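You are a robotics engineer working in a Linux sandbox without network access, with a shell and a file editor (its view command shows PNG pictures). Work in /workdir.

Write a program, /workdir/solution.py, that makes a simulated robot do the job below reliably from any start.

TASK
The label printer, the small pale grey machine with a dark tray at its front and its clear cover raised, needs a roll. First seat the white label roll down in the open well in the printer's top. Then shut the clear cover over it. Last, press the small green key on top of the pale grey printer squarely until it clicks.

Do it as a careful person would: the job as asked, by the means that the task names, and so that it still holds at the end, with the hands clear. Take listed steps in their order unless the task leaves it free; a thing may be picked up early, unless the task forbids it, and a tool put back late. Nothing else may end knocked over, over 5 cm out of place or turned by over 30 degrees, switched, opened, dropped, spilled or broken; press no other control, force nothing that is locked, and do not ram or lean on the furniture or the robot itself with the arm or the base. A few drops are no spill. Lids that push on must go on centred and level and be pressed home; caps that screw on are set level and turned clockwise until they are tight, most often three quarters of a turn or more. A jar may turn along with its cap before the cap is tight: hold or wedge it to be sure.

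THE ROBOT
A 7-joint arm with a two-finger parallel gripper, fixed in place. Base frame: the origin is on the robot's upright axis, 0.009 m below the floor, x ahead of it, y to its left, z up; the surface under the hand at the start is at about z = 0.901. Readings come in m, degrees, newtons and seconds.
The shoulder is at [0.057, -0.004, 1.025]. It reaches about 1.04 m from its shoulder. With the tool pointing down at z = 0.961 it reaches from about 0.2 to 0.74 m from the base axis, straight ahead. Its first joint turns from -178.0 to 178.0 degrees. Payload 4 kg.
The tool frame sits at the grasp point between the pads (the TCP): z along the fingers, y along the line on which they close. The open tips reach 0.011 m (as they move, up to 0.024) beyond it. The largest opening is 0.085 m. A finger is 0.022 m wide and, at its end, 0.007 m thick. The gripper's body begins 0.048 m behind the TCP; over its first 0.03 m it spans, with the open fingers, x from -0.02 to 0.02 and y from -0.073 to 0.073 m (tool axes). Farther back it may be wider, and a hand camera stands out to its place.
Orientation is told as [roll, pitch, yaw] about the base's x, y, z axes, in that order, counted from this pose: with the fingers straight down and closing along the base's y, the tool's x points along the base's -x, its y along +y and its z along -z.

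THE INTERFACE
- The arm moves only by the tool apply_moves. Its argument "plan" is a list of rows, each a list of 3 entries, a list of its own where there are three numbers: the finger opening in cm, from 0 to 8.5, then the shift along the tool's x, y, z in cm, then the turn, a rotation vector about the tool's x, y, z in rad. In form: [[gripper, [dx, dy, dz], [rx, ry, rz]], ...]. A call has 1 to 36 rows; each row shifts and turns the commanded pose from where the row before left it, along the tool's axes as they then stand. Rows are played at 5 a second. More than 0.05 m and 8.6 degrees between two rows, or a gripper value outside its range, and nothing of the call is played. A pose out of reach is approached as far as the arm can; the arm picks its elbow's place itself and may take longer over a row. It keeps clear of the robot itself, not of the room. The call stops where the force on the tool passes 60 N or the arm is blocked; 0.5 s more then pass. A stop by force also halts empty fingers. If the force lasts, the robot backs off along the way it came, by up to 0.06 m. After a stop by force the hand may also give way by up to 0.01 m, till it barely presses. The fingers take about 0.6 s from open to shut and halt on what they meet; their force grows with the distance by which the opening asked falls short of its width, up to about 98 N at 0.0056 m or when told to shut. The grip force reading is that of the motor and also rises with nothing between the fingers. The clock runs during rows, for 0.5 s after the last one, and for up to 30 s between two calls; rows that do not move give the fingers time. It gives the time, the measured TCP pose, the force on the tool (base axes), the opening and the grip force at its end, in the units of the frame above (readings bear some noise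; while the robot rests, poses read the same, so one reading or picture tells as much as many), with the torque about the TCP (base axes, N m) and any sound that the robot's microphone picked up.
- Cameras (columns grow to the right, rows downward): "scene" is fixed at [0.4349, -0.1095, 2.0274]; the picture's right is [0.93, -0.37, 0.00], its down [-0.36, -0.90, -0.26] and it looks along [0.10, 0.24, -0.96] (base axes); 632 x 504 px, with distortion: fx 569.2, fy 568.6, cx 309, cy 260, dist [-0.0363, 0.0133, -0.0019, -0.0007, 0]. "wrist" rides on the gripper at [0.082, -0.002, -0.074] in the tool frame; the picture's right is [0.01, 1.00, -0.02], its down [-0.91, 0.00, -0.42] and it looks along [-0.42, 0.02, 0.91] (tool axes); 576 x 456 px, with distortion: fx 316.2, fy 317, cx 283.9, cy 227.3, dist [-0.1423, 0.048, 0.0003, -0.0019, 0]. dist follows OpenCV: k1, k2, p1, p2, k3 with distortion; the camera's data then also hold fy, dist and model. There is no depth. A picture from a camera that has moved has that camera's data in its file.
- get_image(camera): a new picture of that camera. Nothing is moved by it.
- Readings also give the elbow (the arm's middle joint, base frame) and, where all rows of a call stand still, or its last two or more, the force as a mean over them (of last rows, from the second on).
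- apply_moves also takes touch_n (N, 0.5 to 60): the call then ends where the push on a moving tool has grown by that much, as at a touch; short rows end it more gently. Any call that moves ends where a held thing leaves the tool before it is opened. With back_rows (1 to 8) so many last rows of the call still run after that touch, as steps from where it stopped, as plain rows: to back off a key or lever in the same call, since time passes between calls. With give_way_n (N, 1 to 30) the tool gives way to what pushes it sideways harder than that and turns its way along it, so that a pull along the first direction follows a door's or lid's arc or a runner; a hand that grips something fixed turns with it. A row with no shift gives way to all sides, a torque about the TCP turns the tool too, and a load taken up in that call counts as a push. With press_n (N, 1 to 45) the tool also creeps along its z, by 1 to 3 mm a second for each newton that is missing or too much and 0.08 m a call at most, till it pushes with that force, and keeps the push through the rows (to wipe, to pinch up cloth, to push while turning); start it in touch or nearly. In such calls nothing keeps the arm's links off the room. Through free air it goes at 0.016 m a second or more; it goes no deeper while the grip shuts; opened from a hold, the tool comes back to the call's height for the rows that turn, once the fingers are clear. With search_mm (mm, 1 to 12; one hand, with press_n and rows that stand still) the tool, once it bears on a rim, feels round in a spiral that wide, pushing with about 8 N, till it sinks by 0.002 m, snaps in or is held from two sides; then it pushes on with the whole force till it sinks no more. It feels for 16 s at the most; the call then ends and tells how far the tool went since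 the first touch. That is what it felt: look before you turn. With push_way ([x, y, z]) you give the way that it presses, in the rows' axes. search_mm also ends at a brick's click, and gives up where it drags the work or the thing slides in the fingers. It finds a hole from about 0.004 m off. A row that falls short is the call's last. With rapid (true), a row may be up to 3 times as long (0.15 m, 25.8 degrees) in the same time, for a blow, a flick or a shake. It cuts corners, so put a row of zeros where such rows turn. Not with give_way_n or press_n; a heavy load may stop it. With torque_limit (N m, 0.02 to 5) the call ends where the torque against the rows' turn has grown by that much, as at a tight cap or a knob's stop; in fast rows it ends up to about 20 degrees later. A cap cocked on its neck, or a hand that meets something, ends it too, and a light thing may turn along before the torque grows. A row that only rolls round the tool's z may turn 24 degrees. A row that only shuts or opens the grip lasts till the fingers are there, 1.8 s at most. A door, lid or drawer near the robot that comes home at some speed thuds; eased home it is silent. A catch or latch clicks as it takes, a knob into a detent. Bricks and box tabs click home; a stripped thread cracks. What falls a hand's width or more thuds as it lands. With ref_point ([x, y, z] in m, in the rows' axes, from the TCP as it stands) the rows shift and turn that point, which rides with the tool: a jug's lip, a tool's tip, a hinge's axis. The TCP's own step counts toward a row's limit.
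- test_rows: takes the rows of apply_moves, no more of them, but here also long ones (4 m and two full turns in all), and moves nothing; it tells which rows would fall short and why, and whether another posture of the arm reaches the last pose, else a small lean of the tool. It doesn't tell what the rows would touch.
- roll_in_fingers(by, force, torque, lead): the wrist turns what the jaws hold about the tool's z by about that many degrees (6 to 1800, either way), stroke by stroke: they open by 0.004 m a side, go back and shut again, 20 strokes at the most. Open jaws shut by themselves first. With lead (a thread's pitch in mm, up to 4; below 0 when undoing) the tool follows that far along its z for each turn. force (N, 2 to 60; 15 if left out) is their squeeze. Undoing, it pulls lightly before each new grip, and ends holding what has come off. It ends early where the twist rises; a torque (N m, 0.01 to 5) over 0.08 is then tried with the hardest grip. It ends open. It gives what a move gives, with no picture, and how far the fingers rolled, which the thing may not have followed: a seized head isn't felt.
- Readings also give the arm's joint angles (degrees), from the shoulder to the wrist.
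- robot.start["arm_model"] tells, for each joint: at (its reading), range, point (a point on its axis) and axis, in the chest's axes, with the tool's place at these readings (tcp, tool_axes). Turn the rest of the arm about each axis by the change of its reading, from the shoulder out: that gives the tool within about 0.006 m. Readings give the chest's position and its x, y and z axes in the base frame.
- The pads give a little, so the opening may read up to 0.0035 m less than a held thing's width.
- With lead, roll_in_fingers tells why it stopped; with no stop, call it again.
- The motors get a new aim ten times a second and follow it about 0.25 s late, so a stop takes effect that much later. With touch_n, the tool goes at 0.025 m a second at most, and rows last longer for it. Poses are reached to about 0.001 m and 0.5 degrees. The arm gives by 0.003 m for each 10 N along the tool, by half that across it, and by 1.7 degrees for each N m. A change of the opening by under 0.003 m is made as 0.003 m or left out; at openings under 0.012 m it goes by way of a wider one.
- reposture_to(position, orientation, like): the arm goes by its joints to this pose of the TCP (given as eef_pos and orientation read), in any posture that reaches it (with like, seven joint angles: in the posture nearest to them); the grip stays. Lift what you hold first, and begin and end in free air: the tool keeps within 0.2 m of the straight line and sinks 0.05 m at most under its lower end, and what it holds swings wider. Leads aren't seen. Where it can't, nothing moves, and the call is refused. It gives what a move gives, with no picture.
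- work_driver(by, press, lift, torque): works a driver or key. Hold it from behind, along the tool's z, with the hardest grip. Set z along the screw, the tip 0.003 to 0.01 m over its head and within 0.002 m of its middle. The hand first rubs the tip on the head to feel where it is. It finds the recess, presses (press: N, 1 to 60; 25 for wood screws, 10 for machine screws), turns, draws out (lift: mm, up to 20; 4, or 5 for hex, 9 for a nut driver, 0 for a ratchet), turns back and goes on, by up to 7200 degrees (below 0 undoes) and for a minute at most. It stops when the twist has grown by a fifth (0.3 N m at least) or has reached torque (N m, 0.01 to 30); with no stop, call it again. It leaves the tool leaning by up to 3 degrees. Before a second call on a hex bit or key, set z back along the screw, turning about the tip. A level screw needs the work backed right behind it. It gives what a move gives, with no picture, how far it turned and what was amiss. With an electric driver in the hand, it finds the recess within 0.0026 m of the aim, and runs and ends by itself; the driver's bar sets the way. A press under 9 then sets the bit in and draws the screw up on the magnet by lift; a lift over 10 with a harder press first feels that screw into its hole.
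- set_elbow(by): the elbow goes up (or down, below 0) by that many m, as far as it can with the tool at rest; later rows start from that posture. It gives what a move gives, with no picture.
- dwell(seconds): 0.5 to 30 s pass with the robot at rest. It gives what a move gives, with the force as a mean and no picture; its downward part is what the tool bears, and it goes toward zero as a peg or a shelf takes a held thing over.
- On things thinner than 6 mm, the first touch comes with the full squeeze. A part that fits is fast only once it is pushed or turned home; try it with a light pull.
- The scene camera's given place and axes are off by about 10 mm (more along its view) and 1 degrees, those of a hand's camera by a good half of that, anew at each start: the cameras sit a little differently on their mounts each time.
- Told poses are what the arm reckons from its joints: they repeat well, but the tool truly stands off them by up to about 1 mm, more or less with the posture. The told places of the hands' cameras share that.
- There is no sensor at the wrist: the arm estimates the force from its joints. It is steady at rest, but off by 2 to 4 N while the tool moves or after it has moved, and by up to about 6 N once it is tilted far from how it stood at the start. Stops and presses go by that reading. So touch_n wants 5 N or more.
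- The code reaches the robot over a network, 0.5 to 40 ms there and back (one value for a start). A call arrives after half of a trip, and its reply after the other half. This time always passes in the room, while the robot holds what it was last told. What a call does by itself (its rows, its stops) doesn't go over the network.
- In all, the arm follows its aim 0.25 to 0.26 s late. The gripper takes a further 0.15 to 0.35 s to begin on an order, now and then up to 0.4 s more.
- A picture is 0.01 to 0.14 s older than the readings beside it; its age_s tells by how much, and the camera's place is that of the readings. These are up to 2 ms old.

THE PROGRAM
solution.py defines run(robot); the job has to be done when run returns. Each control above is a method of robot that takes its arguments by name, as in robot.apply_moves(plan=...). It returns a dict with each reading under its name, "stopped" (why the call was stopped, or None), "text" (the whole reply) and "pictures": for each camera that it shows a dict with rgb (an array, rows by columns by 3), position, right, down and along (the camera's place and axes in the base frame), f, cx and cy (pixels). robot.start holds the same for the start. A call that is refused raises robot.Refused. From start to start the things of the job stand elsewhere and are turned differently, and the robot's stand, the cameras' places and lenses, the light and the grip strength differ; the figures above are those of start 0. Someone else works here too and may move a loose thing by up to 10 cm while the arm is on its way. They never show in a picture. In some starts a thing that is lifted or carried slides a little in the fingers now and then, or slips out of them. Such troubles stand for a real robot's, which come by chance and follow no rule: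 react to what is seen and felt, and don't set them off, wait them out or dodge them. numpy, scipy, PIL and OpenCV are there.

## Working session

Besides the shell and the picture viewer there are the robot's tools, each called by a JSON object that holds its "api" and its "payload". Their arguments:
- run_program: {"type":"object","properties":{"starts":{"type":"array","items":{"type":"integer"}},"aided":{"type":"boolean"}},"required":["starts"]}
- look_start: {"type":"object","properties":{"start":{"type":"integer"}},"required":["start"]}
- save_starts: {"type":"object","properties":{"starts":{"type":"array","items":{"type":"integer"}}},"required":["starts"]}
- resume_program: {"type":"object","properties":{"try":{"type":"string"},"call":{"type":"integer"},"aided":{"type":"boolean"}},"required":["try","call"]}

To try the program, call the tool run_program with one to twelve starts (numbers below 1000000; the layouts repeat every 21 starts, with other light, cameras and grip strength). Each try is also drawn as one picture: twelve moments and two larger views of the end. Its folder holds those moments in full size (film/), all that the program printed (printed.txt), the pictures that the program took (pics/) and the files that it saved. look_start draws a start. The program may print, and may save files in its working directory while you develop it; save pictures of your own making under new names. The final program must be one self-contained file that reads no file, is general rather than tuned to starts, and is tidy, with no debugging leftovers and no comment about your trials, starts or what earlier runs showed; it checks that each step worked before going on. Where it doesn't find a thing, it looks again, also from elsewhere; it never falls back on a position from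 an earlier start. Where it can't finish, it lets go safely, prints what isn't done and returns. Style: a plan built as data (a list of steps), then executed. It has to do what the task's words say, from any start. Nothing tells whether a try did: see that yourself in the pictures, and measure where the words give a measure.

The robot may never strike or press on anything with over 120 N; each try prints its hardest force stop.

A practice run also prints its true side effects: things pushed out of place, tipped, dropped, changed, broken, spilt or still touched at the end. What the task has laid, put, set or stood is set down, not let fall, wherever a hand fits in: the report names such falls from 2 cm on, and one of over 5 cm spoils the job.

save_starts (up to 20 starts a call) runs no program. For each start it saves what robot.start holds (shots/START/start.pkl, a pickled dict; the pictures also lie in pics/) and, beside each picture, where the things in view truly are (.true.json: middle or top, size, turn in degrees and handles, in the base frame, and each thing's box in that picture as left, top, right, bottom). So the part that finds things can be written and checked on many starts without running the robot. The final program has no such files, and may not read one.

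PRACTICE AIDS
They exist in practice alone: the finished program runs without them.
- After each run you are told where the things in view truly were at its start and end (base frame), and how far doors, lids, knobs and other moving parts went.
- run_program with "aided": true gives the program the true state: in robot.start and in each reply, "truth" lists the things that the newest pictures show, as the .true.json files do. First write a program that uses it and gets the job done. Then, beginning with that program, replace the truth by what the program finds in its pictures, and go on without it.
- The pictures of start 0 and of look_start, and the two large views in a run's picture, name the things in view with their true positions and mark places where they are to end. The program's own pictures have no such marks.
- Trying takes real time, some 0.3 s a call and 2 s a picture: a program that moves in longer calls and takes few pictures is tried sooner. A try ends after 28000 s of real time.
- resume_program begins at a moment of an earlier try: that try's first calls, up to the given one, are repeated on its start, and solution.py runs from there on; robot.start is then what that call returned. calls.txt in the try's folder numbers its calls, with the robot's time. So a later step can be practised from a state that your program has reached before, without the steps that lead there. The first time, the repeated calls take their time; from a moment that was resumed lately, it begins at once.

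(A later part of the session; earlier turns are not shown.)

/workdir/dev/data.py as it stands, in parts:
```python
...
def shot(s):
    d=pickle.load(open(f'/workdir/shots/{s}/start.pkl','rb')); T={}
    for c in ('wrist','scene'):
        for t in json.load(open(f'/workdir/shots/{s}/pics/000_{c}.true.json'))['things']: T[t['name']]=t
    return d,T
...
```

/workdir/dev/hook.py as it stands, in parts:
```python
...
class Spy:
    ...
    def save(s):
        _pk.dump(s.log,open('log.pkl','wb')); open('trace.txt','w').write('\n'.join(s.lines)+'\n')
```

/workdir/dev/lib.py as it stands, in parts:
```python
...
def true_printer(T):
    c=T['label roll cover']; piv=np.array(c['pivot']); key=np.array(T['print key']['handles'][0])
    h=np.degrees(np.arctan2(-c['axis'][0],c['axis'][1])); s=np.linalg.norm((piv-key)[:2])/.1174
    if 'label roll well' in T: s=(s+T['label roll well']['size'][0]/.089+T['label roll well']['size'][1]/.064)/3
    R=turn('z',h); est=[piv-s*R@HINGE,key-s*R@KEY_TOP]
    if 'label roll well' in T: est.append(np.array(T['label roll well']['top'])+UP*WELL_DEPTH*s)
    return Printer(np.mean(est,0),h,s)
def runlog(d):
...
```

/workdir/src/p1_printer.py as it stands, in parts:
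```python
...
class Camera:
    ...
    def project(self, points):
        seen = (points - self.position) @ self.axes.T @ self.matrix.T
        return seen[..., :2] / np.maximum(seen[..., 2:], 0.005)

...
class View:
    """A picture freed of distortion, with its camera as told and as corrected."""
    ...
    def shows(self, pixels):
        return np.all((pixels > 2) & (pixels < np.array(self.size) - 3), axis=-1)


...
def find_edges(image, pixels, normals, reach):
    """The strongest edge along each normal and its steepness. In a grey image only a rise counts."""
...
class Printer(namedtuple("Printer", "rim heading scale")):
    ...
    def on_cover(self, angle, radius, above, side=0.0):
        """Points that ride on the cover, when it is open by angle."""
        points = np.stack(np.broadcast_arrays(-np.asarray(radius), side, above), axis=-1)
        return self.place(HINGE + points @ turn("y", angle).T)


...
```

```bash
cd /workdir && cat src/p2_roll.py src/p3_arm.py
```

```text
# ---------------------------------------------------------------- the roll

ROLL_LENGTH, ROLL_RADIUS = 0.064, 0.028


class Roll(namedtuple("Roll", "centre axes scale")):
    """A cylinder along the third of its axes."""

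    @classmethod
    def lying(cls, centre, heading, scale):
        return cls(centre, turn("z", heading) @ turn("y", 90), scale)

    @property
    def length(self):
        return ROLL_LENGTH * self.scale

    @property
    def radius(self):
        return ROLL_RADIUS * self.scale

    @property
    def upright(self):
        return abs(self.axes[2, 2]) > 0.7

    def seen_from(self, pose):
        """The roll in the axes of a pose."""
        return Roll(pose[1].T @ (self.centre - pose[0]), pose[1].T @ self.axes, self.scale)

    def carried_to(self, pose):
        """The roll, given in the axes of a pose, in the base frame."""
        return Roll(pose[0] + pose[1] @ self.centre, pose[1] @ self.axes, self.scale)

    def outline(self, camera, count=72):
        """Points of the roll that form its outline in a picture, their pixels and the outward normals there."""
        rims = np.vstack([circle(self.radius, 48) + UP * end * self.length / 2 for end in (-1, 1)])
        rims = self.centre + rims @ self.axes.T
        hull = cv2.convexHull(np.float32(camera.project(rims)), returnPoints=False).ravel()
        loop = rims[np.r_[hull, hull[0]]]
        sides = np.diff(camera.project(loop), axis=0)
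        lengths = np.linalg.norm(sides, axis=1) + 1e-9
        way = np.r_[0, np.cumsum(lengths)]
        stops = (np.arange(count) + 0.5) * way[-1] / count
        points = np.stack([np.interp(stops, way, column) for column in loop.T], axis=1)
        normals = (sides[:, ::-1] * [1, -1] / lengths[:, None])[np.searchsorted(way, stops) - 1]
        return points, camera.project(points), normals


def white_of(view, printer):
    """The colour that this camera gives to something pale, taken from the printer's top."""
    colour = np.median(sample(view.rgb, view.camera.project(printer.place(DECK))), axis=0)
    return colour / colour.max()


def whiteness(view, white):
    """High where the picture is both bright and free of colour."""
    balanced = np.log(view.rgb / white + 20)
    lowest = balanced.min(axis=2)
    return np.maximum(lowest - 1.5 * np.maximum(balanced.max(axis=2) - lowest - 0.08, 0), 3.5)


def fit_roll(views, guess, freedom=(0.02, 0.02, 0.02, 0.2, 0.2), reaches=(6, 3, 2)):
    """Draw a roll onto the edges in the views; also gives the least share of its outline that one of them confirms.

    freedom tells how far it may shift along its three axes and turn about the first two."""
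    def changed(x):
        return Roll(guess.centre + guess.axes @ x[:3], guess.axes @ rotation_matrix([x[3], x[4], 0]), guess.scale)

    def gaps(x):
        roll = changed(x)
        return np.array([((camera.project(roll.centre + local @ roll.axes.T) - edge) * normals).sum(axis=1)
                         for camera, local, edge, normals in matches])

    change = np.zeros(5)
    for reach in reaches:
        current, matches, sharp = changed(change), [], []
        for view in views:
            points, pixels, normals = current.outline(view.camera)
            edge, steepness = find_edges(view.rgb, pixels, normals, reach)
            matches.append((view.camera, (points - current.centre) @ current.axes, edge, normals))
            sharp.append((steepness > 5) & view.shows(edge))
        change = least_squares(lambda x: np.r_[np.arctan(gaps(x) / (0.4 * reach))[np.array(sharp)], x / freedom],
                               change, x_scale=[0.001, 0.001, 0.001, 0.02, 0.02], max_nfev=15).x
    return changed(change), float(((np.abs(gaps(change)) < 1.1) & sharp).mean(axis=1).min())


def likeness(view, paleness, roll, shifts=np.zeros((1, 2))):
    """How much the picture looks like a plain white roll with this outline, for each shift of the outline."""
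    _, pixels, normals = roll.outline(view.camera, 40)
    middle = pixels.mean(axis=0)
    gap = max(1.5, 0.09 * np.linalg.norm(pixels - middle, axis=1).mean())
    core = np.vstack([middle + share * (pixels[::2] - middle) for share in (0.2, 0.45, 0.7)])
    inside, outside, core = (sample(paleness, part + shifts[:, None])
                             for part in (pixels - gap * normals, pixels + gap * normals, core))
    flaws = np.clip(np.percentile(core, 75, axis=1, keepdims=True) - np.hstack([core, inside]) - 0.45, 0, 0.2) / 0.2
    return np.tanh((inside - outside) / 0.2).mean(axis=1) - flaws.mean(axis=1)


def spot_rolls(view, white, floors, scale):
    """Rolls that rest at one of these heights, lying or standing, the likeliest first."""
    paleness = whiteness(view, white)
    camera = view.camera
    radius = ROLL_RADIUS * scale
    found = []
    for floor in floors:
        size = radius * camera.matrix[0, 0] * abs(camera.axes[2, 2]) / max(camera.position[2] - floor - radius, 0.08)
        disc = cv2.getStructuringElement(cv2.MORPH_ELLIPSE, (int(0.9 * size) | 1,) * 2)
        solid = cv2.morphologyEx(np.float32(paleness), cv2.MORPH_OPEN, disc)
        blobs = cv2.GaussianBlur(solid, (0, 0), 0.5 * size) - cv2.GaussianBlur(solid, (0, 0), 1.2 * size)
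        peaks = np.argwhere((blobs == ndimage.maximum_filter(blobs, int(size))) & (solid > np.log(110)))
        shifts = np.mgrid[-7:8, -7:8].reshape(2, -1).T * 0.08 * size
        for peak in sorted(peaks, key=lambda p: -blobs[tuple(p)])[:14]:
            centre = camera.at_height(peak[::-1], floor + radius)
            if (centre - camera.position) @ camera.axes[2] < 0.06:
                continue
            guesses = [Roll.lying(centre, heading, scale) for heading in range(0, 180, 10)]
            guesses.append(Roll(camera.at_height(peak[::-1], floor + ROLL_LENGTH * scale / 2), np.eye(3), scale))
            scores = np.array([likeness(view, paleness, guess, shifts) for guess in guesses])
            for index in np.argsort(-scores.max(axis=1))[:3]:
                if scores[index].max() > 0.4:
                    guess = guesses[index]
                    place = camera.at_height(peak[::-1] + shifts[scores[index].argmax()], guess.centre[2])
                    freedom = (0.02, 0.02, 0.002, 0.02, 0.02) if guess.upright else (0.002, 0.02, 0.02, 0.3, 0.03)
                    roll, support = fit_roll([view], guess._replace(centre=place), freedom, (1.5 + 0.1 * size, 2, 2))
                    found.append((support * likeness(view, paleness, roll)[0], roll))
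    rolls = []
    spot_rolls.scores = []  #DEV
    for score, roll in sorted(found, key=lambda pair: -pair[0]):
        if score > 0.25 and all(np.linalg.norm((roll.centre - other.centre)[:2]) > 0.04 for other in rolls):
            rolls.append(roll)
            spot_rolls.scores.append(round(score, 2))  #DEV
    return rolls


# ---------------------------------------------------------------- the arm

class Arm:
    """Moves the tool through poses in the base frame and keeps track of the commanded pose."""

    def __init__(self, robot):
        self.robot = robot
        model = robot.start["arm_model"]
        chest = np.array(robot.start["chest position"])
        self.rest_angles = np.array(model["at"])
        self.limits = np.array(model["range"]).T
        self.joint_points = np.array(model["point"]) + chest
        self.joint_axes = np.array(model["axis"])
        self.rest_pose = np.array(model["tcp"]) + chest, np.array(model["tool_axes"]).T
        shoulder, elbow, wrist = self.joint_points[[1, 3, 5]]
        self.shoulder = np.r_[self.joint_points[0, :2], shoulder[2]]
        self.span = np.linalg.norm(elbow - shoulder) + np.linalg.norm(wrist - elbow)
        self.hand_length = np.linalg.norm(self.rest_pose[0] - wrist)
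        self.reply = robot.start
        self.aim = self.pose
        self.opening = OPEN
        self.clicks = 0

    @property
    def pose(self):
        return np.array(self.reply["eef_pos"]), turn("xyz", self.reply["orientation"]) @ TOOL_DOWN

    @property
    def width(self):
        return self.reply["gripper_width"]

    def bearing(self, point):
        return heading_of(point - self.shoulder)

    def reaches(self, position, axes, spare=0.02):
        wrist = position - self.hand_length * axes[:, 2]
        return 0.36 * self.span < np.linalg.norm(wrist - self.shoulder) < self.span - spare

    def forward(self, angles):
        position, axes = self.rest_pose
        turns = rotation_matrix(self.joint_axes * np.radians(angles - self.rest_angles)[:, None])
        for point, matrix in zip(self.joint_points[::-1], turns[::-1]):
            position, axes = matrix @ (position - point) + point, matrix @ axes
        return position, axes

    def posture(self, position, axes):
        """Joint angles for a pose, with the elbow up and the wrist not flipped."""
        def misfit(angles):
            there, turned = self.forward(angles)
            return np.r_[100 * (there - position), 30 * rotation_vector(turned @ axes.T), 0.01 * angles[2]]

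        bearing = self.bearing(position)
        guess = [bearing, 20, 0, 70, 0, 70, wrap(heading_of(axes[:, 0]) - bearing)]
        return least_squares(misfit, np.clip(guess, *(0.99 * self.limits)), bounds=self.limits).x

    def reposture(self, position, axes):
        """Go to a pose by the joints; both ends have to lie in free air."""
        orientation = Rotation.from_matrix(axes @ TOOL_DOWN).as_euler("xyz", degrees=True)
        self.reply = self.robot.reposture_to(position=position.tolist(), orientation=orientation.tolist(),
                                             like=self.posture(position, axes).tolist())
        self.aim = position, axes
        self.settle_aim()
        if self.reply["stopped"]:
            raise Failed(self.reply["stopped"])

    def settle_aim(self):
        """In free air the tool stands where it is aimed, up to a small scatter."""
        (position, axes), (aim, aim_axes) = self.pose, self.aim
        shift, twist = position - aim, rotation_vector(aim_axes.T @ axes)
        share = 0.25 if np.linalg.norm(shift) < 0.0025 and np.linalg.norm(twist) < 0.02 else 1.0
        self.aim = aim + share * shift, aim_axes @ rotation_matrix(share * twist)

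    def play(self, rows, **options):
        """Play rows; tell why they stopped, or None."""
        for first in range(0, len(rows), 36):
            self.reply = self.robot.apply_moves(plan=rows[first:first + 36], **options)
            self.clicks += "click" in str(self.reply.get("heard", ""))
            if self.reply["stopped"]:
                break
        return self.reply["stopped"]

    def follow(self, poses, step, **options):
        """Go straight from pose to pose, by at most step a row; tell why the tool stopped, or None."""
        position, axes = self.aim
        rows = []
        for goal, goal_axes in poses:
            shift, twist = goal - position, rotation_vector(axes.T @ goal_axes)
            count = int(max(np.linalg.norm(shift) / step, np.linalg.norm(twist) / np.radians(7))) + 1
            for _ in range(count):
                rows.append([100 * self.opening, (100 * axes.T @ shift / count).tolist(), (twist / count).tolist()])
                axes = axes @ rotation_matrix(twist / count)
            position = goal
        self.aim = position, axes
        return self.play(rows, **options)

    def move(self, *poses, step=0.035):
        """Go through free air."""
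        stopped = self.follow(poses, step)
        self.settle_aim()
        if stopped:
            raise Failed(stopped)

    def feel(self, *poses, force, step=0.004):
        """Go until the push on the tool has grown by force; tell whether it has."""
        stopped = self.follow(poses, step, touch_n=force)
        if stopped:
            self.settle_aim()
        return bool(stopped)

    def shifted(self, shift):
        return self.aim[0] + shift, self.aim[1]

    def rise_to(self, height):
        """Lift the tool, drawing it in toward the shoulder as far as the reach demands."""
        position, axes = self.shifted(UP * max(height - self.aim[0][2], 0.0))
        inward = -direction(self.bearing(position))
        back = next((b for b in np.arange(0, 0.3, 0.01) if self.reaches(position + b * inward, axes, 0.008)), 0.0)
        if height > self.aim[0][2] + 0.002:
            self.move((position + back * inward, axes), step=0.025)

    def grip(self, opening):
        self.opening = float(np.clip(opening, 0.0, OPEN))
        self.play([[100 * self.opening, [0, 0, 0], [0, 0, 0]]] * 2)
```

```bash
cd /workdir && cat dev/e3.py dev/hook.py dev/lib.py dev/data.py dev/mont.py dev/t7.py dev/t9.py
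```

```text
def truth(r):
    return {x['name']:x for x in r['truth']}
def run(robot):
    robot=Spy(robot)
    try: go(robot)
    finally: robot.save()
def go(robot):
    a=Arm(robot); Z=UP
    T=truth(robot.start)
    def pic(tag,c='wrist'):
        r=robot.get_image(camera=c); r['tag']=tag; T.update(truth(r)); return r
    p0,R0=a.pose; w=robot.start['pictures']['wrist']; cp=R0.T@(w['position']-p0); ca=R0.T@(w['along']-.1*w['down']); ca/=np.linalg.norm(ca)
    def look(t,d,R): return t-R@(cp+d*ca),R
    def lk(t,d,h,l,sp):
        while not a.reaches(*look(t,d,attitude(h,l,sp))) and l<70: l+=2
        return look(t,d,attitude(h,l,sp))
    c=T['label roll cover']; piv=np.array(c['pivot']); key=np.array(T['print key']['handles'][0])
    h=np.degrees(np.arctan2(-c['axis'][0],c['axis'][1])); s=np.linalg.norm((piv-key)[:2])/.1174; u=direction(h)
    rim=piv-u*.0434*s-Z*.002; b=a.bearing(key)
    top=max(p0[2],1.2)
    a.rise_to(top)
    a.reposture(np.r_[(key-direction(b)*.2)[:2],top],attitude(b,35)); pic('far')
    t=rim-u*.025
    a.move(lk(t,.30,h,35,0)); pic('p0')
    a.move(lk(t,.24,h+35,28,35)); pic('p1')
    a.move(lk(t,.22,h,35,0)); pic('p2')
    a.move(lk(t,.24,h-35,28,-35)); pic('p3')
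    roll=np.array(T['label roll']['centre']); b=a.bearing(roll)
    a.move(look(roll+direction(b)*.12,.32,attitude(b,15))); pic('r0')
    for attempt in range(3):
        roll=np.array(T['label roll']['centre']);L,D,_=T['label roll']['size']
        a.move(look(roll,.30,attitude(b,15))); pic('r1')
        rh=wrap(T['label roll']['yaw']+90-b,180)+b
        roll=np.array(T['label roll']['centre'])
        W=attitude(h,30); inh=heel(L)+W.T@(u*.006-Z*(D/2-.019))
        G=attitude(rh,12); p=roll-G@inh
        a.move((p+Z*.08,G)); pic('r2')
        if np.linalg.norm(roll-T['label roll']['centre'])<.002:
            a.grip(L+.012); tt=a.feel((p,G),force=8,step=.01); pic('r3')
            if tt: print('touched')
            if np.linalg.norm(roll-T['label roll']['centre'])<.002: break
            a.move((p+Z*.1,G)); a.grip(OPEN)
        print('moved',roll,T['label roll'])
    a.grip(L-.006); pic('h0')
    a.rise_to(rim[2]+.09); pic('h1'); print('inh',inh,a.pose[1].T@(T['label roll']['centre']-a.pose[0]))
    if 'label roll well' in T: rim=np.array(T['label roll well']['top'])+Z*.06*s
    q=rim+Z*(D/2+.012)-W@inh
    a.move((q+Z*.02-u*.07,W)); pic('h2'); print(a.pose[1].T@(T['label roll']['centre']-a.pose[0]))
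    a.move((q,W)); pic('h3'); i2=a.pose[1].T@(T['label roll']['centre']-a.pose[0]); print(i2)
    if np.linalg.norm(i2-inh)>.002:
        q=rim+Z*(D/2+.012)-W@i2; a.move((q,W))
    print('touch',a.feel((q-Z*.075,W),force=8)); pic('h4'); print('fall',T['label roll']['foot_top_z'][0]-rim[2]+.06*s,'tipdepth',rim[2]-(a.pose[0]+a.pose[1]@heel(L))[2])
    a.move(a.shifted(Z*.0015)); a.grip(a.width+.005)
    a.move(a.shifted(Z*.015),a.shifted(Z*.05-u*.02)); a.grip(OPEN)
    a.move(lk(t,.22,h,35,0)); pic('seated')
    def arc(t,C,r=.088*s,o=.013*s):
        t=np.radians(t); return piv+r*(-u*np.cos(t)+Z*np.sin(t))+o*(u*np.sin(t)+Z*np.cos(t))-C@heel(0),C
    for l in range(30,70,2):
        C=attitude(h,l); ways=[arc(60,C,.135*s),arc(95,C,.118*s),arc(108,C,.112*s),arc(112,C)]
        if all(a.reaches(*x) for x in ways): break
    a.grip(0); a.move(*ways[:3]); print('lean',l,a.feel(ways[3],force=8))
    print('arc',a.feel(*[arc(t,C) for t in np.arange(108,7,-5)],force=20,step=.01),a.clicks); pic('c0'); print(T['label roll cover']['now'])
    for f in (12,25,45):
        a.feel(a.shifted(-Z*.05),force=f,step=.0015); print('press',f,a.clicks,(a.pose[0]+a.pose[1]@heel(0)-rim)[2]/s,a.reply['force'])
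        if a.clicks: break
    a.move(a.shifted(Z*.06)); a.grip(OPEN); a.move(lk(t,.22,h,35,0)); pic('shut'); a.grip(0)
    for l in range(0,30):
        K=attitude(h,l,90); k=key-K@[0,0,.024]+u*.003*min(l/3,1)
        if a.reaches(k+Z*.015,K,.008): break
    a.move((k+Z*.04-u*.015,K),(k+Z*.008,K)); pic('key'); a.clicks=0
    for f in (11,20,40):
        a.feel(a.shifted(-Z*.035),force=f,step=.001); print('key',l,f,a.clicks,a.pose[0]-k,a.reply['force'])
        if a.clicks: break
    a.move((k+Z*.01,K),(k+Z*.05-u*.03,K)); a.grip(OPEN); a.move(lk(t,.28,h,35,0)); pic('end')

import pickle as _pk
np.set_printoptions(precision=4,suppress=True,linewidth=200)
class Spy:
    def __init__(s,r): s._r=r; s.start=r.start; s.log=[('start',{},r.start)]
    def __getattr__(s,n):
        f=getattr(s._r,n)
        if n=='Refused': return f
        def g(**k):
            r=f(**k); s.log.append((n,k,r))
            if 'eef_pos' in r:
                extra=[l[:90] for l in r['text'].split('\n') if l.split(':')[0] not in ('t','eef_pos','orientation','force','ft_torque','gripper_width','grasp_force','joint angles','elbow','chest position','chest axes','mean force',"joints allow a turn about the tool's z of")]
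                s.lines.append(f"{len(s.log)-1} {n[:5]} {len(k.get('plan',[]))} t{r['t']} {r['eef_pos']} {r['orientation']} F{r['force']} w{r['gripper_width']} {np.round(r['joint angles']).astype(int)} {extra}")
            else: s.lines.append(f"{len(s.log)-1} {n} {k.get('camera')}")
            return r
        return g
    lines=[]
    def save(s):
        _pk.dump(s.log,open('log.pkl','wb')); open('trace.txt','w').write('\n'.join(s.lines)+'\n')
import glob,pickle,time
from data import *
for f in sorted(glob.glob('/workdir/src/p*.py')): exec(compile(open(f).read(),f,'exec'))
np.set_printoptions(precision=4,suppress=True,linewidth=200)
def true_printer(T):
    c=T['label roll cover']; piv=np.array(c['pivot']); key=np.array(T['print key']['handles'][0])
    h=np.degrees(np.arctan2(-c['axis'][0],c['axis'][1])); s=np.linalg.norm((piv-key)[:2])/.1174
    if 'label roll well' in T: s=(s+T['label roll well']['size'][0]/.089+T['label roll well']['size'][1]/.064)/3
    R=turn('z',h); est=[piv-s*R@HINGE,key-s*R@KEY_TOP]
    if 'label roll well' in T: est.append(np.array(T['label roll well']['top'])+UP*WELL_DEPTH*s)
    return Printer(np.mean(est,0),h,s)
def runlog(d):
    L=pickle.load(open(d+'/log.pkl','rb')); T={}; out=[]
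    for i,(n,k,r) in enumerate(L):
        if 'eef_pos' in r: last=r
        if r.get('pictures'):
            T=dict(T); T.update({x['name']:x for x in r.get('truth',[])})
            out.append(dict(i=i,tag=r.get('tag','start' if i==0 else ''),pics=r['pictures'],T=T,r=last,pose=(np.array(last['eef_pos']),turn('xyz',last['orientation'])@TOOL_DOWN)))
    return out
import json,pickle,os,numpy as np
def shot(s):
    d=pickle.load(open(f'/workdir/shots/{s}/start.pkl','rb')); T={}
    for c in ('wrist','scene'):
        for t in json.load(open(f'/workdir/shots/{s}/pics/000_{c}.true.json'))['things']: T[t['name']]=t
    return d,T
def shots(): return sorted(int(x) for x in os.listdir('/workdir/shots'))
import sys
from PIL import Image
out,cols,scale=sys.argv[1],int(sys.argv[2]),float(sys.argv[3])
ims=[]
for f in sys.argv[4:]:
    if ':' in f:
        f,b=f.split(':'); im=Image.open(f).crop(tuple(map(int,b.split(','))))
    else: im=Image.open(f)
    ims.append(im.resize((int(im.width*scale),int(im.height*scale)),Image.BICUBIC))
w=max(i.width for i in ims);h=max(i.height for i in ims)
M=Image.new('RGB',(w*cols,h*((len(ims)+cols-1)//cols)))
for k,i in enumerate(ims): M.paste(i,(k%cols*w,k//cols*h))
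M.save(out)
from lib import *
import sys
E=[];F=[]
for d in sorted(sum([glob.glob('runs/'+a+'*') for a in sys.argv[1:]],[])):
    V=[];M=[];poses=[]
    for e in runlog(d):
        if e['tag'] in('far','p0','p1','p2','p3'):
            P=true_printer(e['T']); v=View(e['pics']['wrist']); p=spot_printer(v,1.)
            lm=p and read_landmarks(v,p)
            if lm is None: print(d,e['tag'],p,'fail'); continue
            V.append(v);M.append(lm);poses.append(e['pose']); pp=p
    pads=read_pads(V[0],np.mean([v.grey for v in V],0),poses[0])
    f,m,w=fit_printer(V,M,pads,pp)
    E.append(np.r_[turn('z',-P.heading)@(f.rim-P.rim)*1e3,f.heading-P.heading,f.scale-P.scale])
    if len(pads)==6: F.append(fit_printer.fun[-19:-7]*.4)
    print(d[5:],len(pads),np.round(E[-1],3),np.round(m*1e3,1),round(w,2))
    pickle.dump((tuple(f),m),open(d+'/cal.pkl','wb'))
print(np.mean(E,0),np.std(E,0),np.mean(F,0),np.std(F,0),sep='\n')
from lib import *
def show(tag,v,wh,P,T):
    t=time.time(); R=spot_rolls(v,wh,[P.table],P.scale); r=T['label roll']
    if not R: print(tag,'NONE'); return
    e=(R[0].centre-r['centre'])*1e3; dy=wrap(heading_of(R[0].axes[:,2])-r['yaw'],180)
    return np.round(e,1),round(dy,1),R[0].upright,list(map(float,spot_rolls.scores)),round(time.time()-t,1)
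best=[];sec=[]
for s in shots():
    d,T=shot(s); P=true_printer(T); v=View(d['pictures']['scene']); p=spot_printer(v,P.scale)
    o=show(s,v,white_of(v,p),P,T)
    if o:
        best.append(o[3][0]); sec+=o[3][1:2]
        if np.abs(o[0]).max()>45 or abs(o[1])>10 or o[3][0]<.7: print(s,*o)
print(sorted(best)[:10],sorted(sec)[-10:])
for d in sorted(glob.glob('runs/00[67]*')):
    f,m=pickle.load(open(d+'/cal.pkl','rb')); f=Printer(*f)
    for e in runlog(d):
        if e['tag']=='p2': wh=white_of(View(e['pics']['wrist'],m),f)
        if e['tag'] in('r0','r1','r2'):
            o=show(d+e['tag'],View(e['pics']['wrist'],m),wh,true_printer(e['T']),e['T'])
            if o: print(d[9:],e['tag'],*o)
```

```bash
cd /workdir && ls runs/007_start6 runs/007_start6/pics && cat runs/007_start6/printed.txt && cat runs/007_start6/trace.txt | cut -c1-330 | tail -32; python3 - <<'E'
import sys; sys.path.insert(0,'dev')
from lib import *
for e in runlog('runs/007_start6'): print(e['i'],e['tag'])
d,T=shot(0)
for k,v in T.items(): print(k,v)
E
```

```text
runs/007_start6:
cal.pkl
calls.txt
film
film.png
log.pkl
pics
printed.txt
solution.py
trace.txt

runs/007_start6/pics:
000_scene.json
000_scene.png
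000_wrist.json
000_wrist.png
004_wrist.json
004_wrist.png
006_wrist.json
006_wrist.png
008_wrist.json
008_wrist.png
011_wrist.json
011_wrist.png
013_wrist.json
013_wrist.png
015_wrist.json
015_wrist.png
018_wrist.json
018_wrist.png
020_wrist.json
020_wrist.png
024_wrist.json
024_wrist.png
027_wrist.json
027_wrist.png
029_wrist.json
029_wrist.png
032_wrist.json
032_wrist.png
034_wrist.json
034_wrist.png
037_wrist.json
037_wrist.png
044_wrist.json
044_wrist.png
051_wrist.json
051_wrist.png
060_wrist.json
060_wrist.png
064_wrist.json
064_wrist.png
071_wrist.json
071_wrist.png
inh [-0.0088 -0.      0.027 ] [-0.0086 -0.0002  0.0266]
[-0.0077 -0.001   0.0266]
[-0.0075 -0.0013  0.0265]
touch True
fall 0.009999999999999967 tipdepth 0.007388543898194877
lean 30 False
arc False 0
3.3
press 12 0 0.023239768691122743 [-0.1, 0.0, -0.9]
press 25 0 0.023103632137237696 [-2.3, 0.3, 0.4]
press 45 0 0.022358073685691388 [-3.4, -0.5, 3.8]
key 0 11 1 [ 0.001   0.0004 -0.002 ] [1.6, 0.0, 1.5]
25 apply 13 t38.3 [0.7222, -0.1046, 0.9658] [-0.2, 30.2, 175.5] F[2.6, -1.1, -2.0] w0.0577 [-18  35 -13  82   8  34   0] []
26 get_image wrist
27 apply 3 t39.6 [0.7922, -0.1098, 0.9457] [0.1, 30.0, 176.1] F[1.4, 0.0, -2.5] w0.0577 [-16  45 -12  67   9  39   0] []
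28 get_image wrist
29 apply 19 t43.4 [0.7918, -0.1097, 0.8952] [-0.3, 30.2, 176.2] F[1.0, -2.4, -0.8] w0.0577 [-16  48 -11  71   9  32   0] ['stopped in row 16: the force on the tool changed by as much as was asked; the commanded po']
30 get_image wrist
31 apply 1 t44.9 [0.792, -0.1104, 0.8975] [0.0, 29.8, 175.8] F[1.5, -1.5, -1.5] w0.0577 [-15  48 -11  70   9  33   0] []
32 apply 2 t46.3 [0.792, -0.1104, 0.8972] [0.0, 29.8, 175.8] F[2.0, -1.3, -0.9] w0.0626 [-15  48 -11  70   9  33   0] []
33 apply 3 t47.4 [0.7714, -0.1085, 0.9466] [0.0, 29.8, 175.8] F[0.9, -2.0, -1.7] w0.0626 [-16  42 -12  72   8  37   0] []
34 apply 2 t48.7 [0.7717, -0.1085, 0.9468] [0.0, 29.8, 175.8] F[1.3, -2.2, -1.7] w0.0847 [-16  42 -12  72   8  37   0] []
35 apply 3 t50.0 [0.6906, -0.1028, 0.9863] [0.0, 35.1, 175.9] F[1.4, -0.8, -0.8] w0.0847 [-21  28 -14  93   7  25   1] []
36 get_image wrist
37 apply 2 t51.8 [0.6914, -0.103, 0.9858] [0.1, 34.9, 176.0] F[2.2, -0.4, -1.9] w0.0 [-21  28 -14  93   7  25   1] []
38 apply 7 t53.8 [0.8757, -0.1155, 1.0021] [-0.1, 30.0, 176.0] F[0.4, -1.4, -0.4] w0.0 [-11  58 -10  28   7  64   3] []
39 apply 6 t55.5 [0.8746, -0.1161, 0.9776] [-0.1, 30.0, 176.0] F[2.0, -0.5, 0.5] w0.0 [-12  58 -10  34   7  59   3] []
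40 apply 21 t61.9 [0.7575, -0.1075, 0.9312] [-0.1, 29.9, 176.0] F[1.3, -0.1, -1.0] w0.0 [-16  41 -11  77   7  33   1] []
41 get_image wrist
42 apply 34 t64.7 [0.7569, -0.1074, 0.9279] [0.0, 30.4, 176.0] F[-0.1, 0.0, -0.9] w0.0 [-16  41 -10  78   7  32   1] ['stopped in row 11: the force on the tool changed by as much as was asked; the commanded po']
43 apply 34 t68.2 [0.757, -0.1074, 0.9278] [0.2, 29.9, 176.1] F[-2.3, 0.3, 0.4] w0.0 [-16  41 -10  77   7  32   1] ['stopped in row 15: the force on the tool changed by as much as was asked; the commanded po']
44 apply 34 t73.9 [0.7565, -0.1081, 0.9271] [0.1, 30.6, 176.0] F[-3.4, -0.5, 3.8] w0.0 [-16  41 -10  78   7  31   1] ['stopped in row 26: the force on the tool changed by as much as was asked; the commanded po']
45 apply 2 t74.8 [0.758, -0.1077, 0.9853] [-0.1, 29.9, 175.9] F[1.1, 0.0, -2.8] w0.0 [-16  38 -11  72   6  41   2] []
46 apply 2 t76.5 [0.758, -0.1076, 0.9852] [-0.1, 29.9, 175.9] F[0.9, 0.0, -2.8] w0.0851 [-16  38 -11  72   6  41   2] []
47 apply 2 t77.5 [0.691, -0.102, 0.985] [0.2, 34.7, 176.1] F[0.7, 0.0, -0.9] w0.0851 [-19  28 -12  93   5  25   2] []
48 get_image wrist
49 apply 2 t79.2 [0.6918, -0.1021, 0.9845] [0.0, 34.4, 176.0] F[1.5, -0.5, -0.8] w0.0 [-20  28 -12  92   5  26   2] []
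50 apply 16 t83.0 [0.7347, -0.1384, 0.9174] [-0.6, 0.2, -94.1] F[1.4, -1.5, -0.8] w0.0 [-16  66 -28  22  25  95  92] []
51 get_image wrist
52 apply 36 t87.5 [0.735, -0.1386, 0.909] [-0.2, 0.1, -94.2] F[1.6, 0.0, 1.5] w0.0 [-17  65 -28  25  25  92  91] ['heard: click', 'stopped in row 19: the force on the tool changed by as much as was asked; the commanded po']
53 apply 3 t88.6 [0.7039, -0.1372, 0.9589] [-0.2, 0.2, -93.7] F[1.4, -0.7, -1.4] w0.0 [-19  58 -28  34  23  92  90] []
54 apply 2 t90.3 [0.7042, -0.1369, 0.9593] [-0.2, 0.2, -93.7] F[2.3, -0.8, -0.2] w0.0851 [-19  58 -28  33  23  93  90] []
55 apply 14 t93.7 [0.6739, -0.1021, 1.0428] [0.0, 35.0, 176.1] F[2.5, -0.4, -0.6] w0.0851 [-22  22 -14  90   3  33   4] []
56 get_image wrist
0 start
3 far
5 p0
7 p1
9 p2
11 p3
13 r0
15 r1
17 r2
20 r3
22 h0
24 h1
26 h2
28 h3
30 h4
36 seated
41 c0
48 shut
51 key
56 end
label roll {'name': 'label roll', 'centre': [0.369, 0.075, 0.929], 'size': [0.064, 0.056, 0.056], 'yaw': -59.0, 'tilt': 0, 'foot_top_z': [0.901, 0.957], 'box': [218, 317, 262, 360]}
label roll well {'name': 'label roll well', 'top': [0.806, 0.11, 0.945], 'size': [0.089, 0.064], 'yaw': -85.0}
label roll cover {'name': 'label roll cover', 'centre': [0.861, 0.115, 1.05], 'handles': [[0.863, 0.115, 1.1]], 'moves': 'turns', 'axis': [-0.09, 1.0, 0.0], 'pivot': [0.85, 0.114, 1.007], 'now': 91.5, 'shut_open': [0.0, 100.0], 'box': [453, 183, 496, 240]}
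print key {'name': 'print key', 'centre': [0.742, 0.068, 1.009], 'handles': [[0.742, 0.068, 1.012]], 'moves': 'slides', 'axis': [0.0, 0.0, -1.0], 'now': -0.0, 'shut_open': [0.0, 0.003], 'box': [417, 258, 427, 268]}
air conditioner remote {'name': 'air conditioner remote', 'centre': [0.57, -0.37, 0.911], 'size': [0.156, 0.046, 0.019], 'yaw': -65.0, 'tilt': 0, 'foot_top_z': [0.901, 0.92], 'box': [387, 483, 444, 522]}
guest tray {'name': 'guest tray', 'centre': [0.571, -0.14, 0.913], 'size': [0.228, 0.145, 0.023], 'yaw': -85.0, 'tilt': 0, 'foot_top_z': [0.901, 0.924], 'box': [319, 337, 438, 476]}
guest shampoo bottle {'name': 'guest shampoo bottle', 'centre': [0.555, 0.026, 0.944], 'size': [0.03, 0.03, 0.085], 'yaw': -89.0, 'tilt': 0, 'foot_top_z': [0.901, 0.986], 'box': [329, 316, 346, 336]}
flat one key fob {'name': 'flat one key fob', 'centre': [0.63, -0.354, 0.905], 'moves': 'turns', 'axis': [0.99, 0.16, 0.0], 'pivot': [0.634, -0.375, 0.904], 'now': 0.0, 'shut_open': [-100.0, 100.0], 'box': [438, 485, 464, 517]}
flat one key {'name': 'flat one key', 'centre': [0.639, -0.411, 0.903], 'size': [0.066, 0.025, 0.004], 'yaw': -81.0, 'tilt': 0, 'foot_top_z': [0.901, 0.905], 'box': [454, 511, 472, 522]}
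flat two key fob {'name': 'flat two key fob', 'centre': [0.673, -0.351, 0.905], 'moves': 'turns', 'axis': [0.95, 0.31, 0.0], 'pivot': [0.68, -0.371, 0.904], 'now': 0.0, 'shut_open': [-100.0, 100.0], 'box': [457, 474, 485, 505]}
```

View /workdir/start0/pics/000_scene.png

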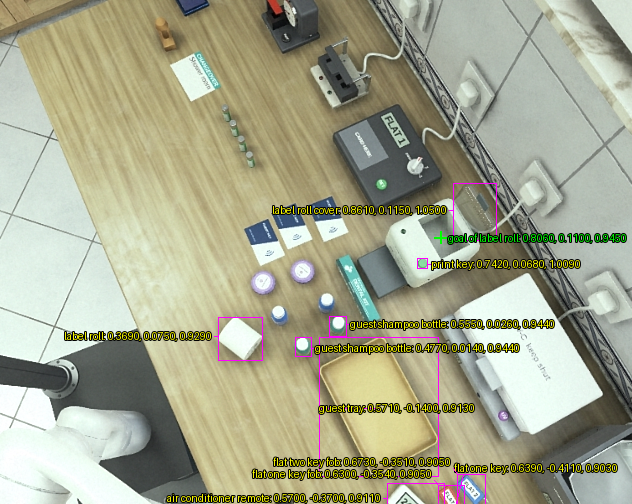

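```bash
cd /workdir && d=runs/007_start6/pics; python3 dev/mont.py pics/m1.png 3 1 $d/011_wrist.png $d/008_wrist.png $d/034_wrist.png $d/044_wrist.png $d/051_wrist.png $d/060_wrist.png $d/064_wrist.png $d/071_wrist.png $d/024_wrist.png
```

```text
(no output)
```

View /workdir/pics/m1.png

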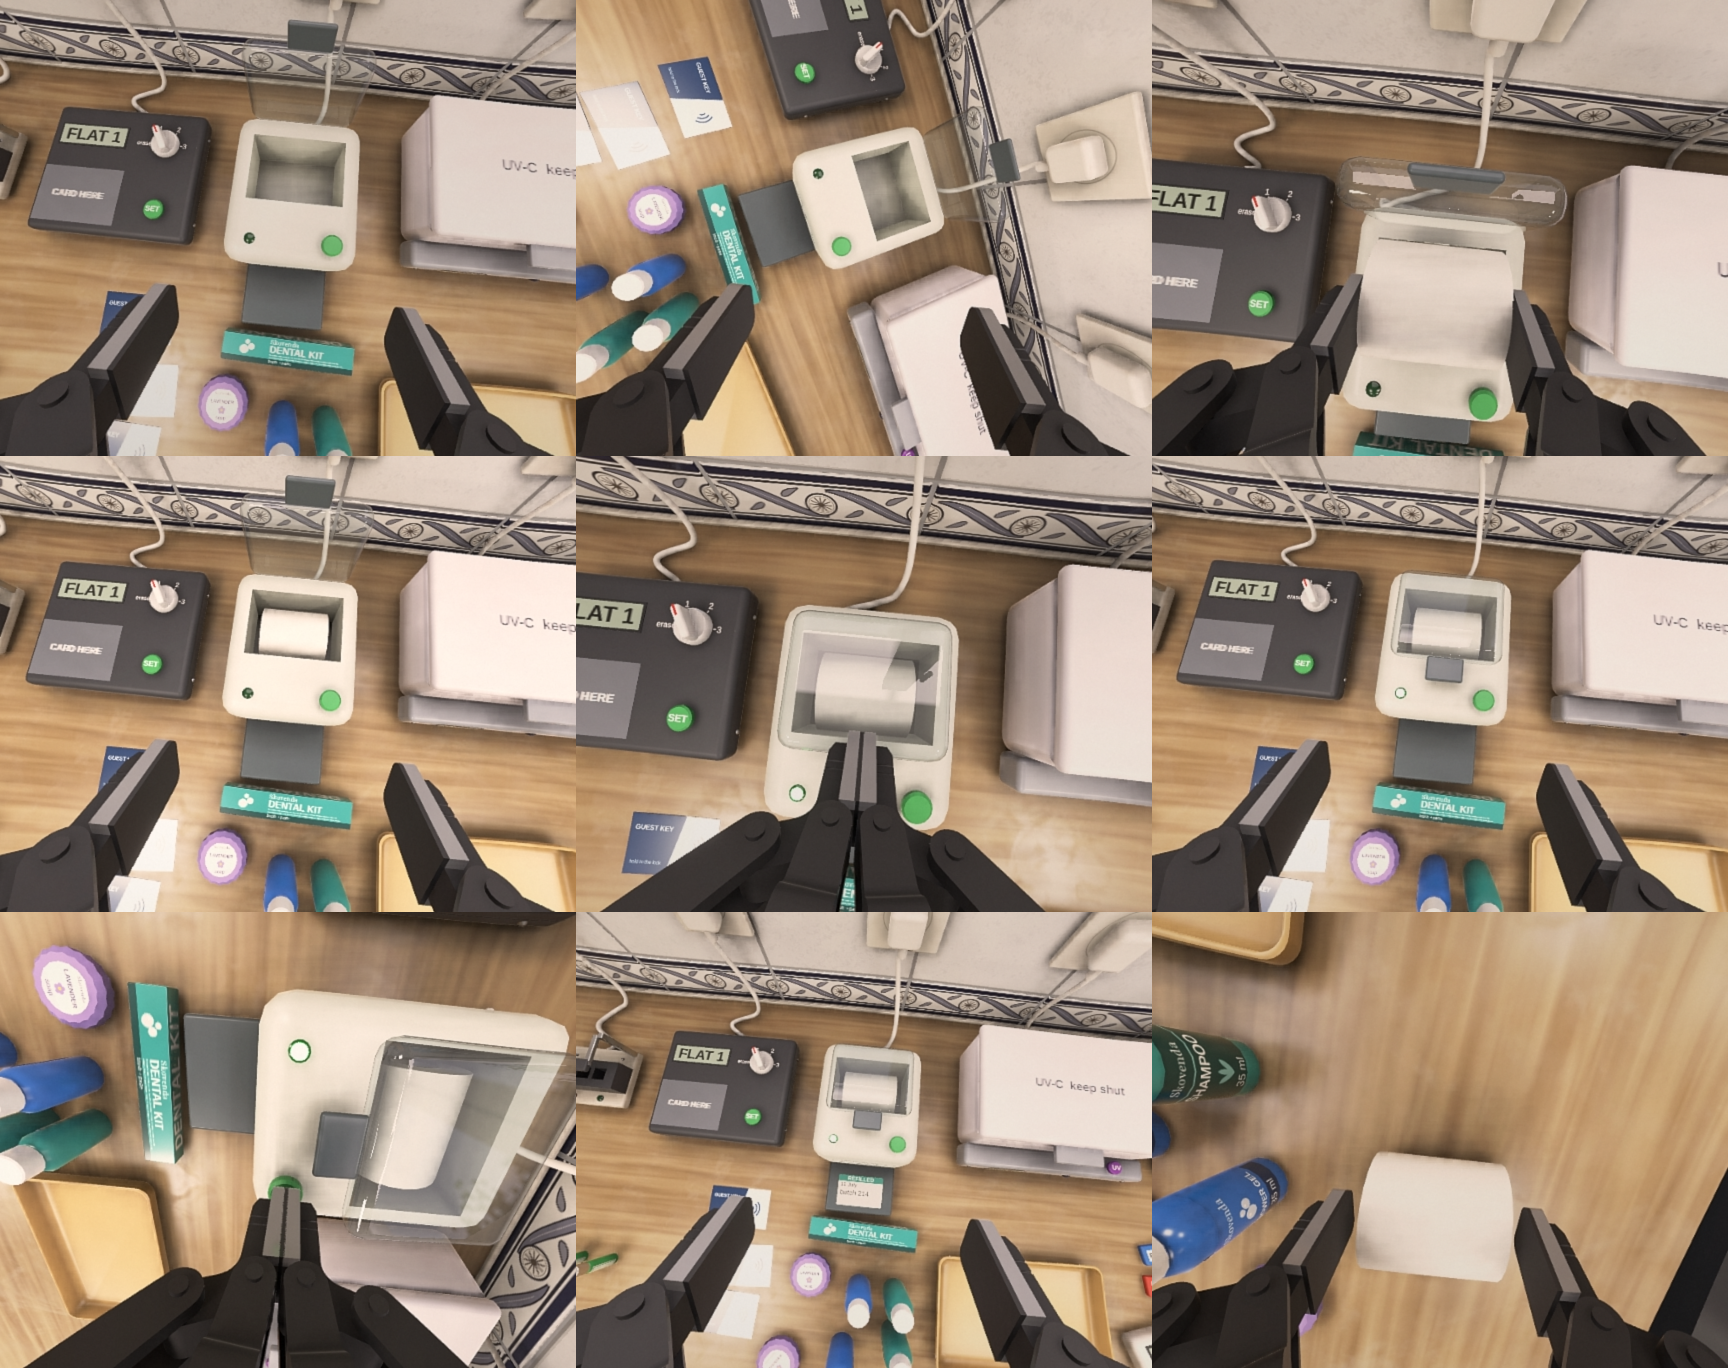

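```bash
cd /workdir && sed -i 's/^ROLL_LENGTH, ROLL_RADIUS = .*/ROLL_LENGTH, ROLL_RADIUS = 0.0642, 0.0287/' src/p2_roll.py && cat > dev/t11.py <<'E'
from lib import *
from PIL import Image, ImageDraw
def outline(points, camera, count):
    hull = cv2.convexHull(np.float32(camera.project(points)), returnPoints=False).ravel()
    idx=np.r_[hull,hull[0]]
    px=camera.project(points[idx]); sides=np.diff(px,axis=0); lengths=np.linalg.norm(sides,axis=1)+1e-9
    way=np.r_[0,np.cumsum(lengths)]; stops=(np.arange(count)+.5)*way[-1]/count
    k=np.searchsorted(way,stops)-1; f=(stops-way[k])/lengths[k]
    W=np.zeros((count,len(points))); W[np.arange(count),idx[k]]=1-f; W[np.arange(count),idx[k+1]]=f
    return W,(sides[:,::-1]*[1,-1]/lengths[:,None])[k]
def tab(P,a,x):
    g=np.array([[r,h,w] for r in x[:2] for h in x[2:4] for w in (-x[4],x[4])]); return P.on_cover(a,*g.T)
obs=[]
for d in sorted(glob.glob('runs/00[67]*')):
    f,m=pickle.load(open(d+'/cal.pkl','rb')); f=Printer(*f)
    for e in runlog(d):
        if e['tag']=='p0': P0=true_printer(e['T'])
        if e['tag'] in('p0','p1','p2','p3','h2','h3','shut','key','end'):
            P=true_printer(e['T'])
            if np.linalg.norm(P.rim-P0.rim)>.0008: continue
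            obs.append((View(e['pics']['wrist'],m),f,e['T']['label roll cover']['now'],d+e['tag']))
x=np.array([.082,.101,.0085,.0125,.0155])
for reach in (5,3,2,2):
    M=[]
    for v,P,a,_ in obs:
        W,n=outline(tab(P,a,x),v.camera,40); e,st=find_edges(v.grey,v.camera.project(W@tab(P,a,x)),n,reach); M.append((W,n,e,(st>6)&v.shows(e)))
    def res(x): return np.concatenate([((v.camera.project(W@tab(P,a,x))-e)*n).sum(1)[ok] for (v,P,a,_),(W,n,e,ok) in zip(obs,M)])
    r=least_squares(res,x,loss='cauchy',f_scale=.7,x_scale=.001); x=r.x; print(x,np.median(np.abs(r.fun)),len(obs))
tiles=[]
for v,P,a,n in obs[::3][:24]:
    px=v.camera.project(tab(P,a,x)); c=px.mean(0).astype(int)
    im=Image.fromarray(np.uint8(v.rgb)).crop((c[0]-60,c[1]-50,c[0]+60,c[1]+50)).resize((240,200),Image.BICUBIC); D=ImageDraw.Draw(im)
    for p in px: q=(p-c+[60.5,50.5])*2; D.ellipse([*(q-1.5),*(q+1.5)],fill='red')
    D.text((2,2),f'{n[9:]} {a}',fill='blue'); tiles.append(im)
Mo=Image.new('RGB',(240*6,200*4))
for k,t in enumerate(tiles): Mo.paste(t,(k%6*240,k//6*200))
Mo.save('pics/m1.png')
E
python3 dev/t11.py
```

```text
[0.0808 0.1006 0.0087 0.0115 0.0152] 0.7457673104582242 99
[0.0808 0.1006 0.0087 0.0115 0.0152] 0.7353553584463033 99
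[0.0809 0.1007 0.0087 0.0115 0.0152] 0.7297169739899535 99
[0.0809 0.1006 0.0087 0.0115 0.0152] 0.7463072975237115 99
```

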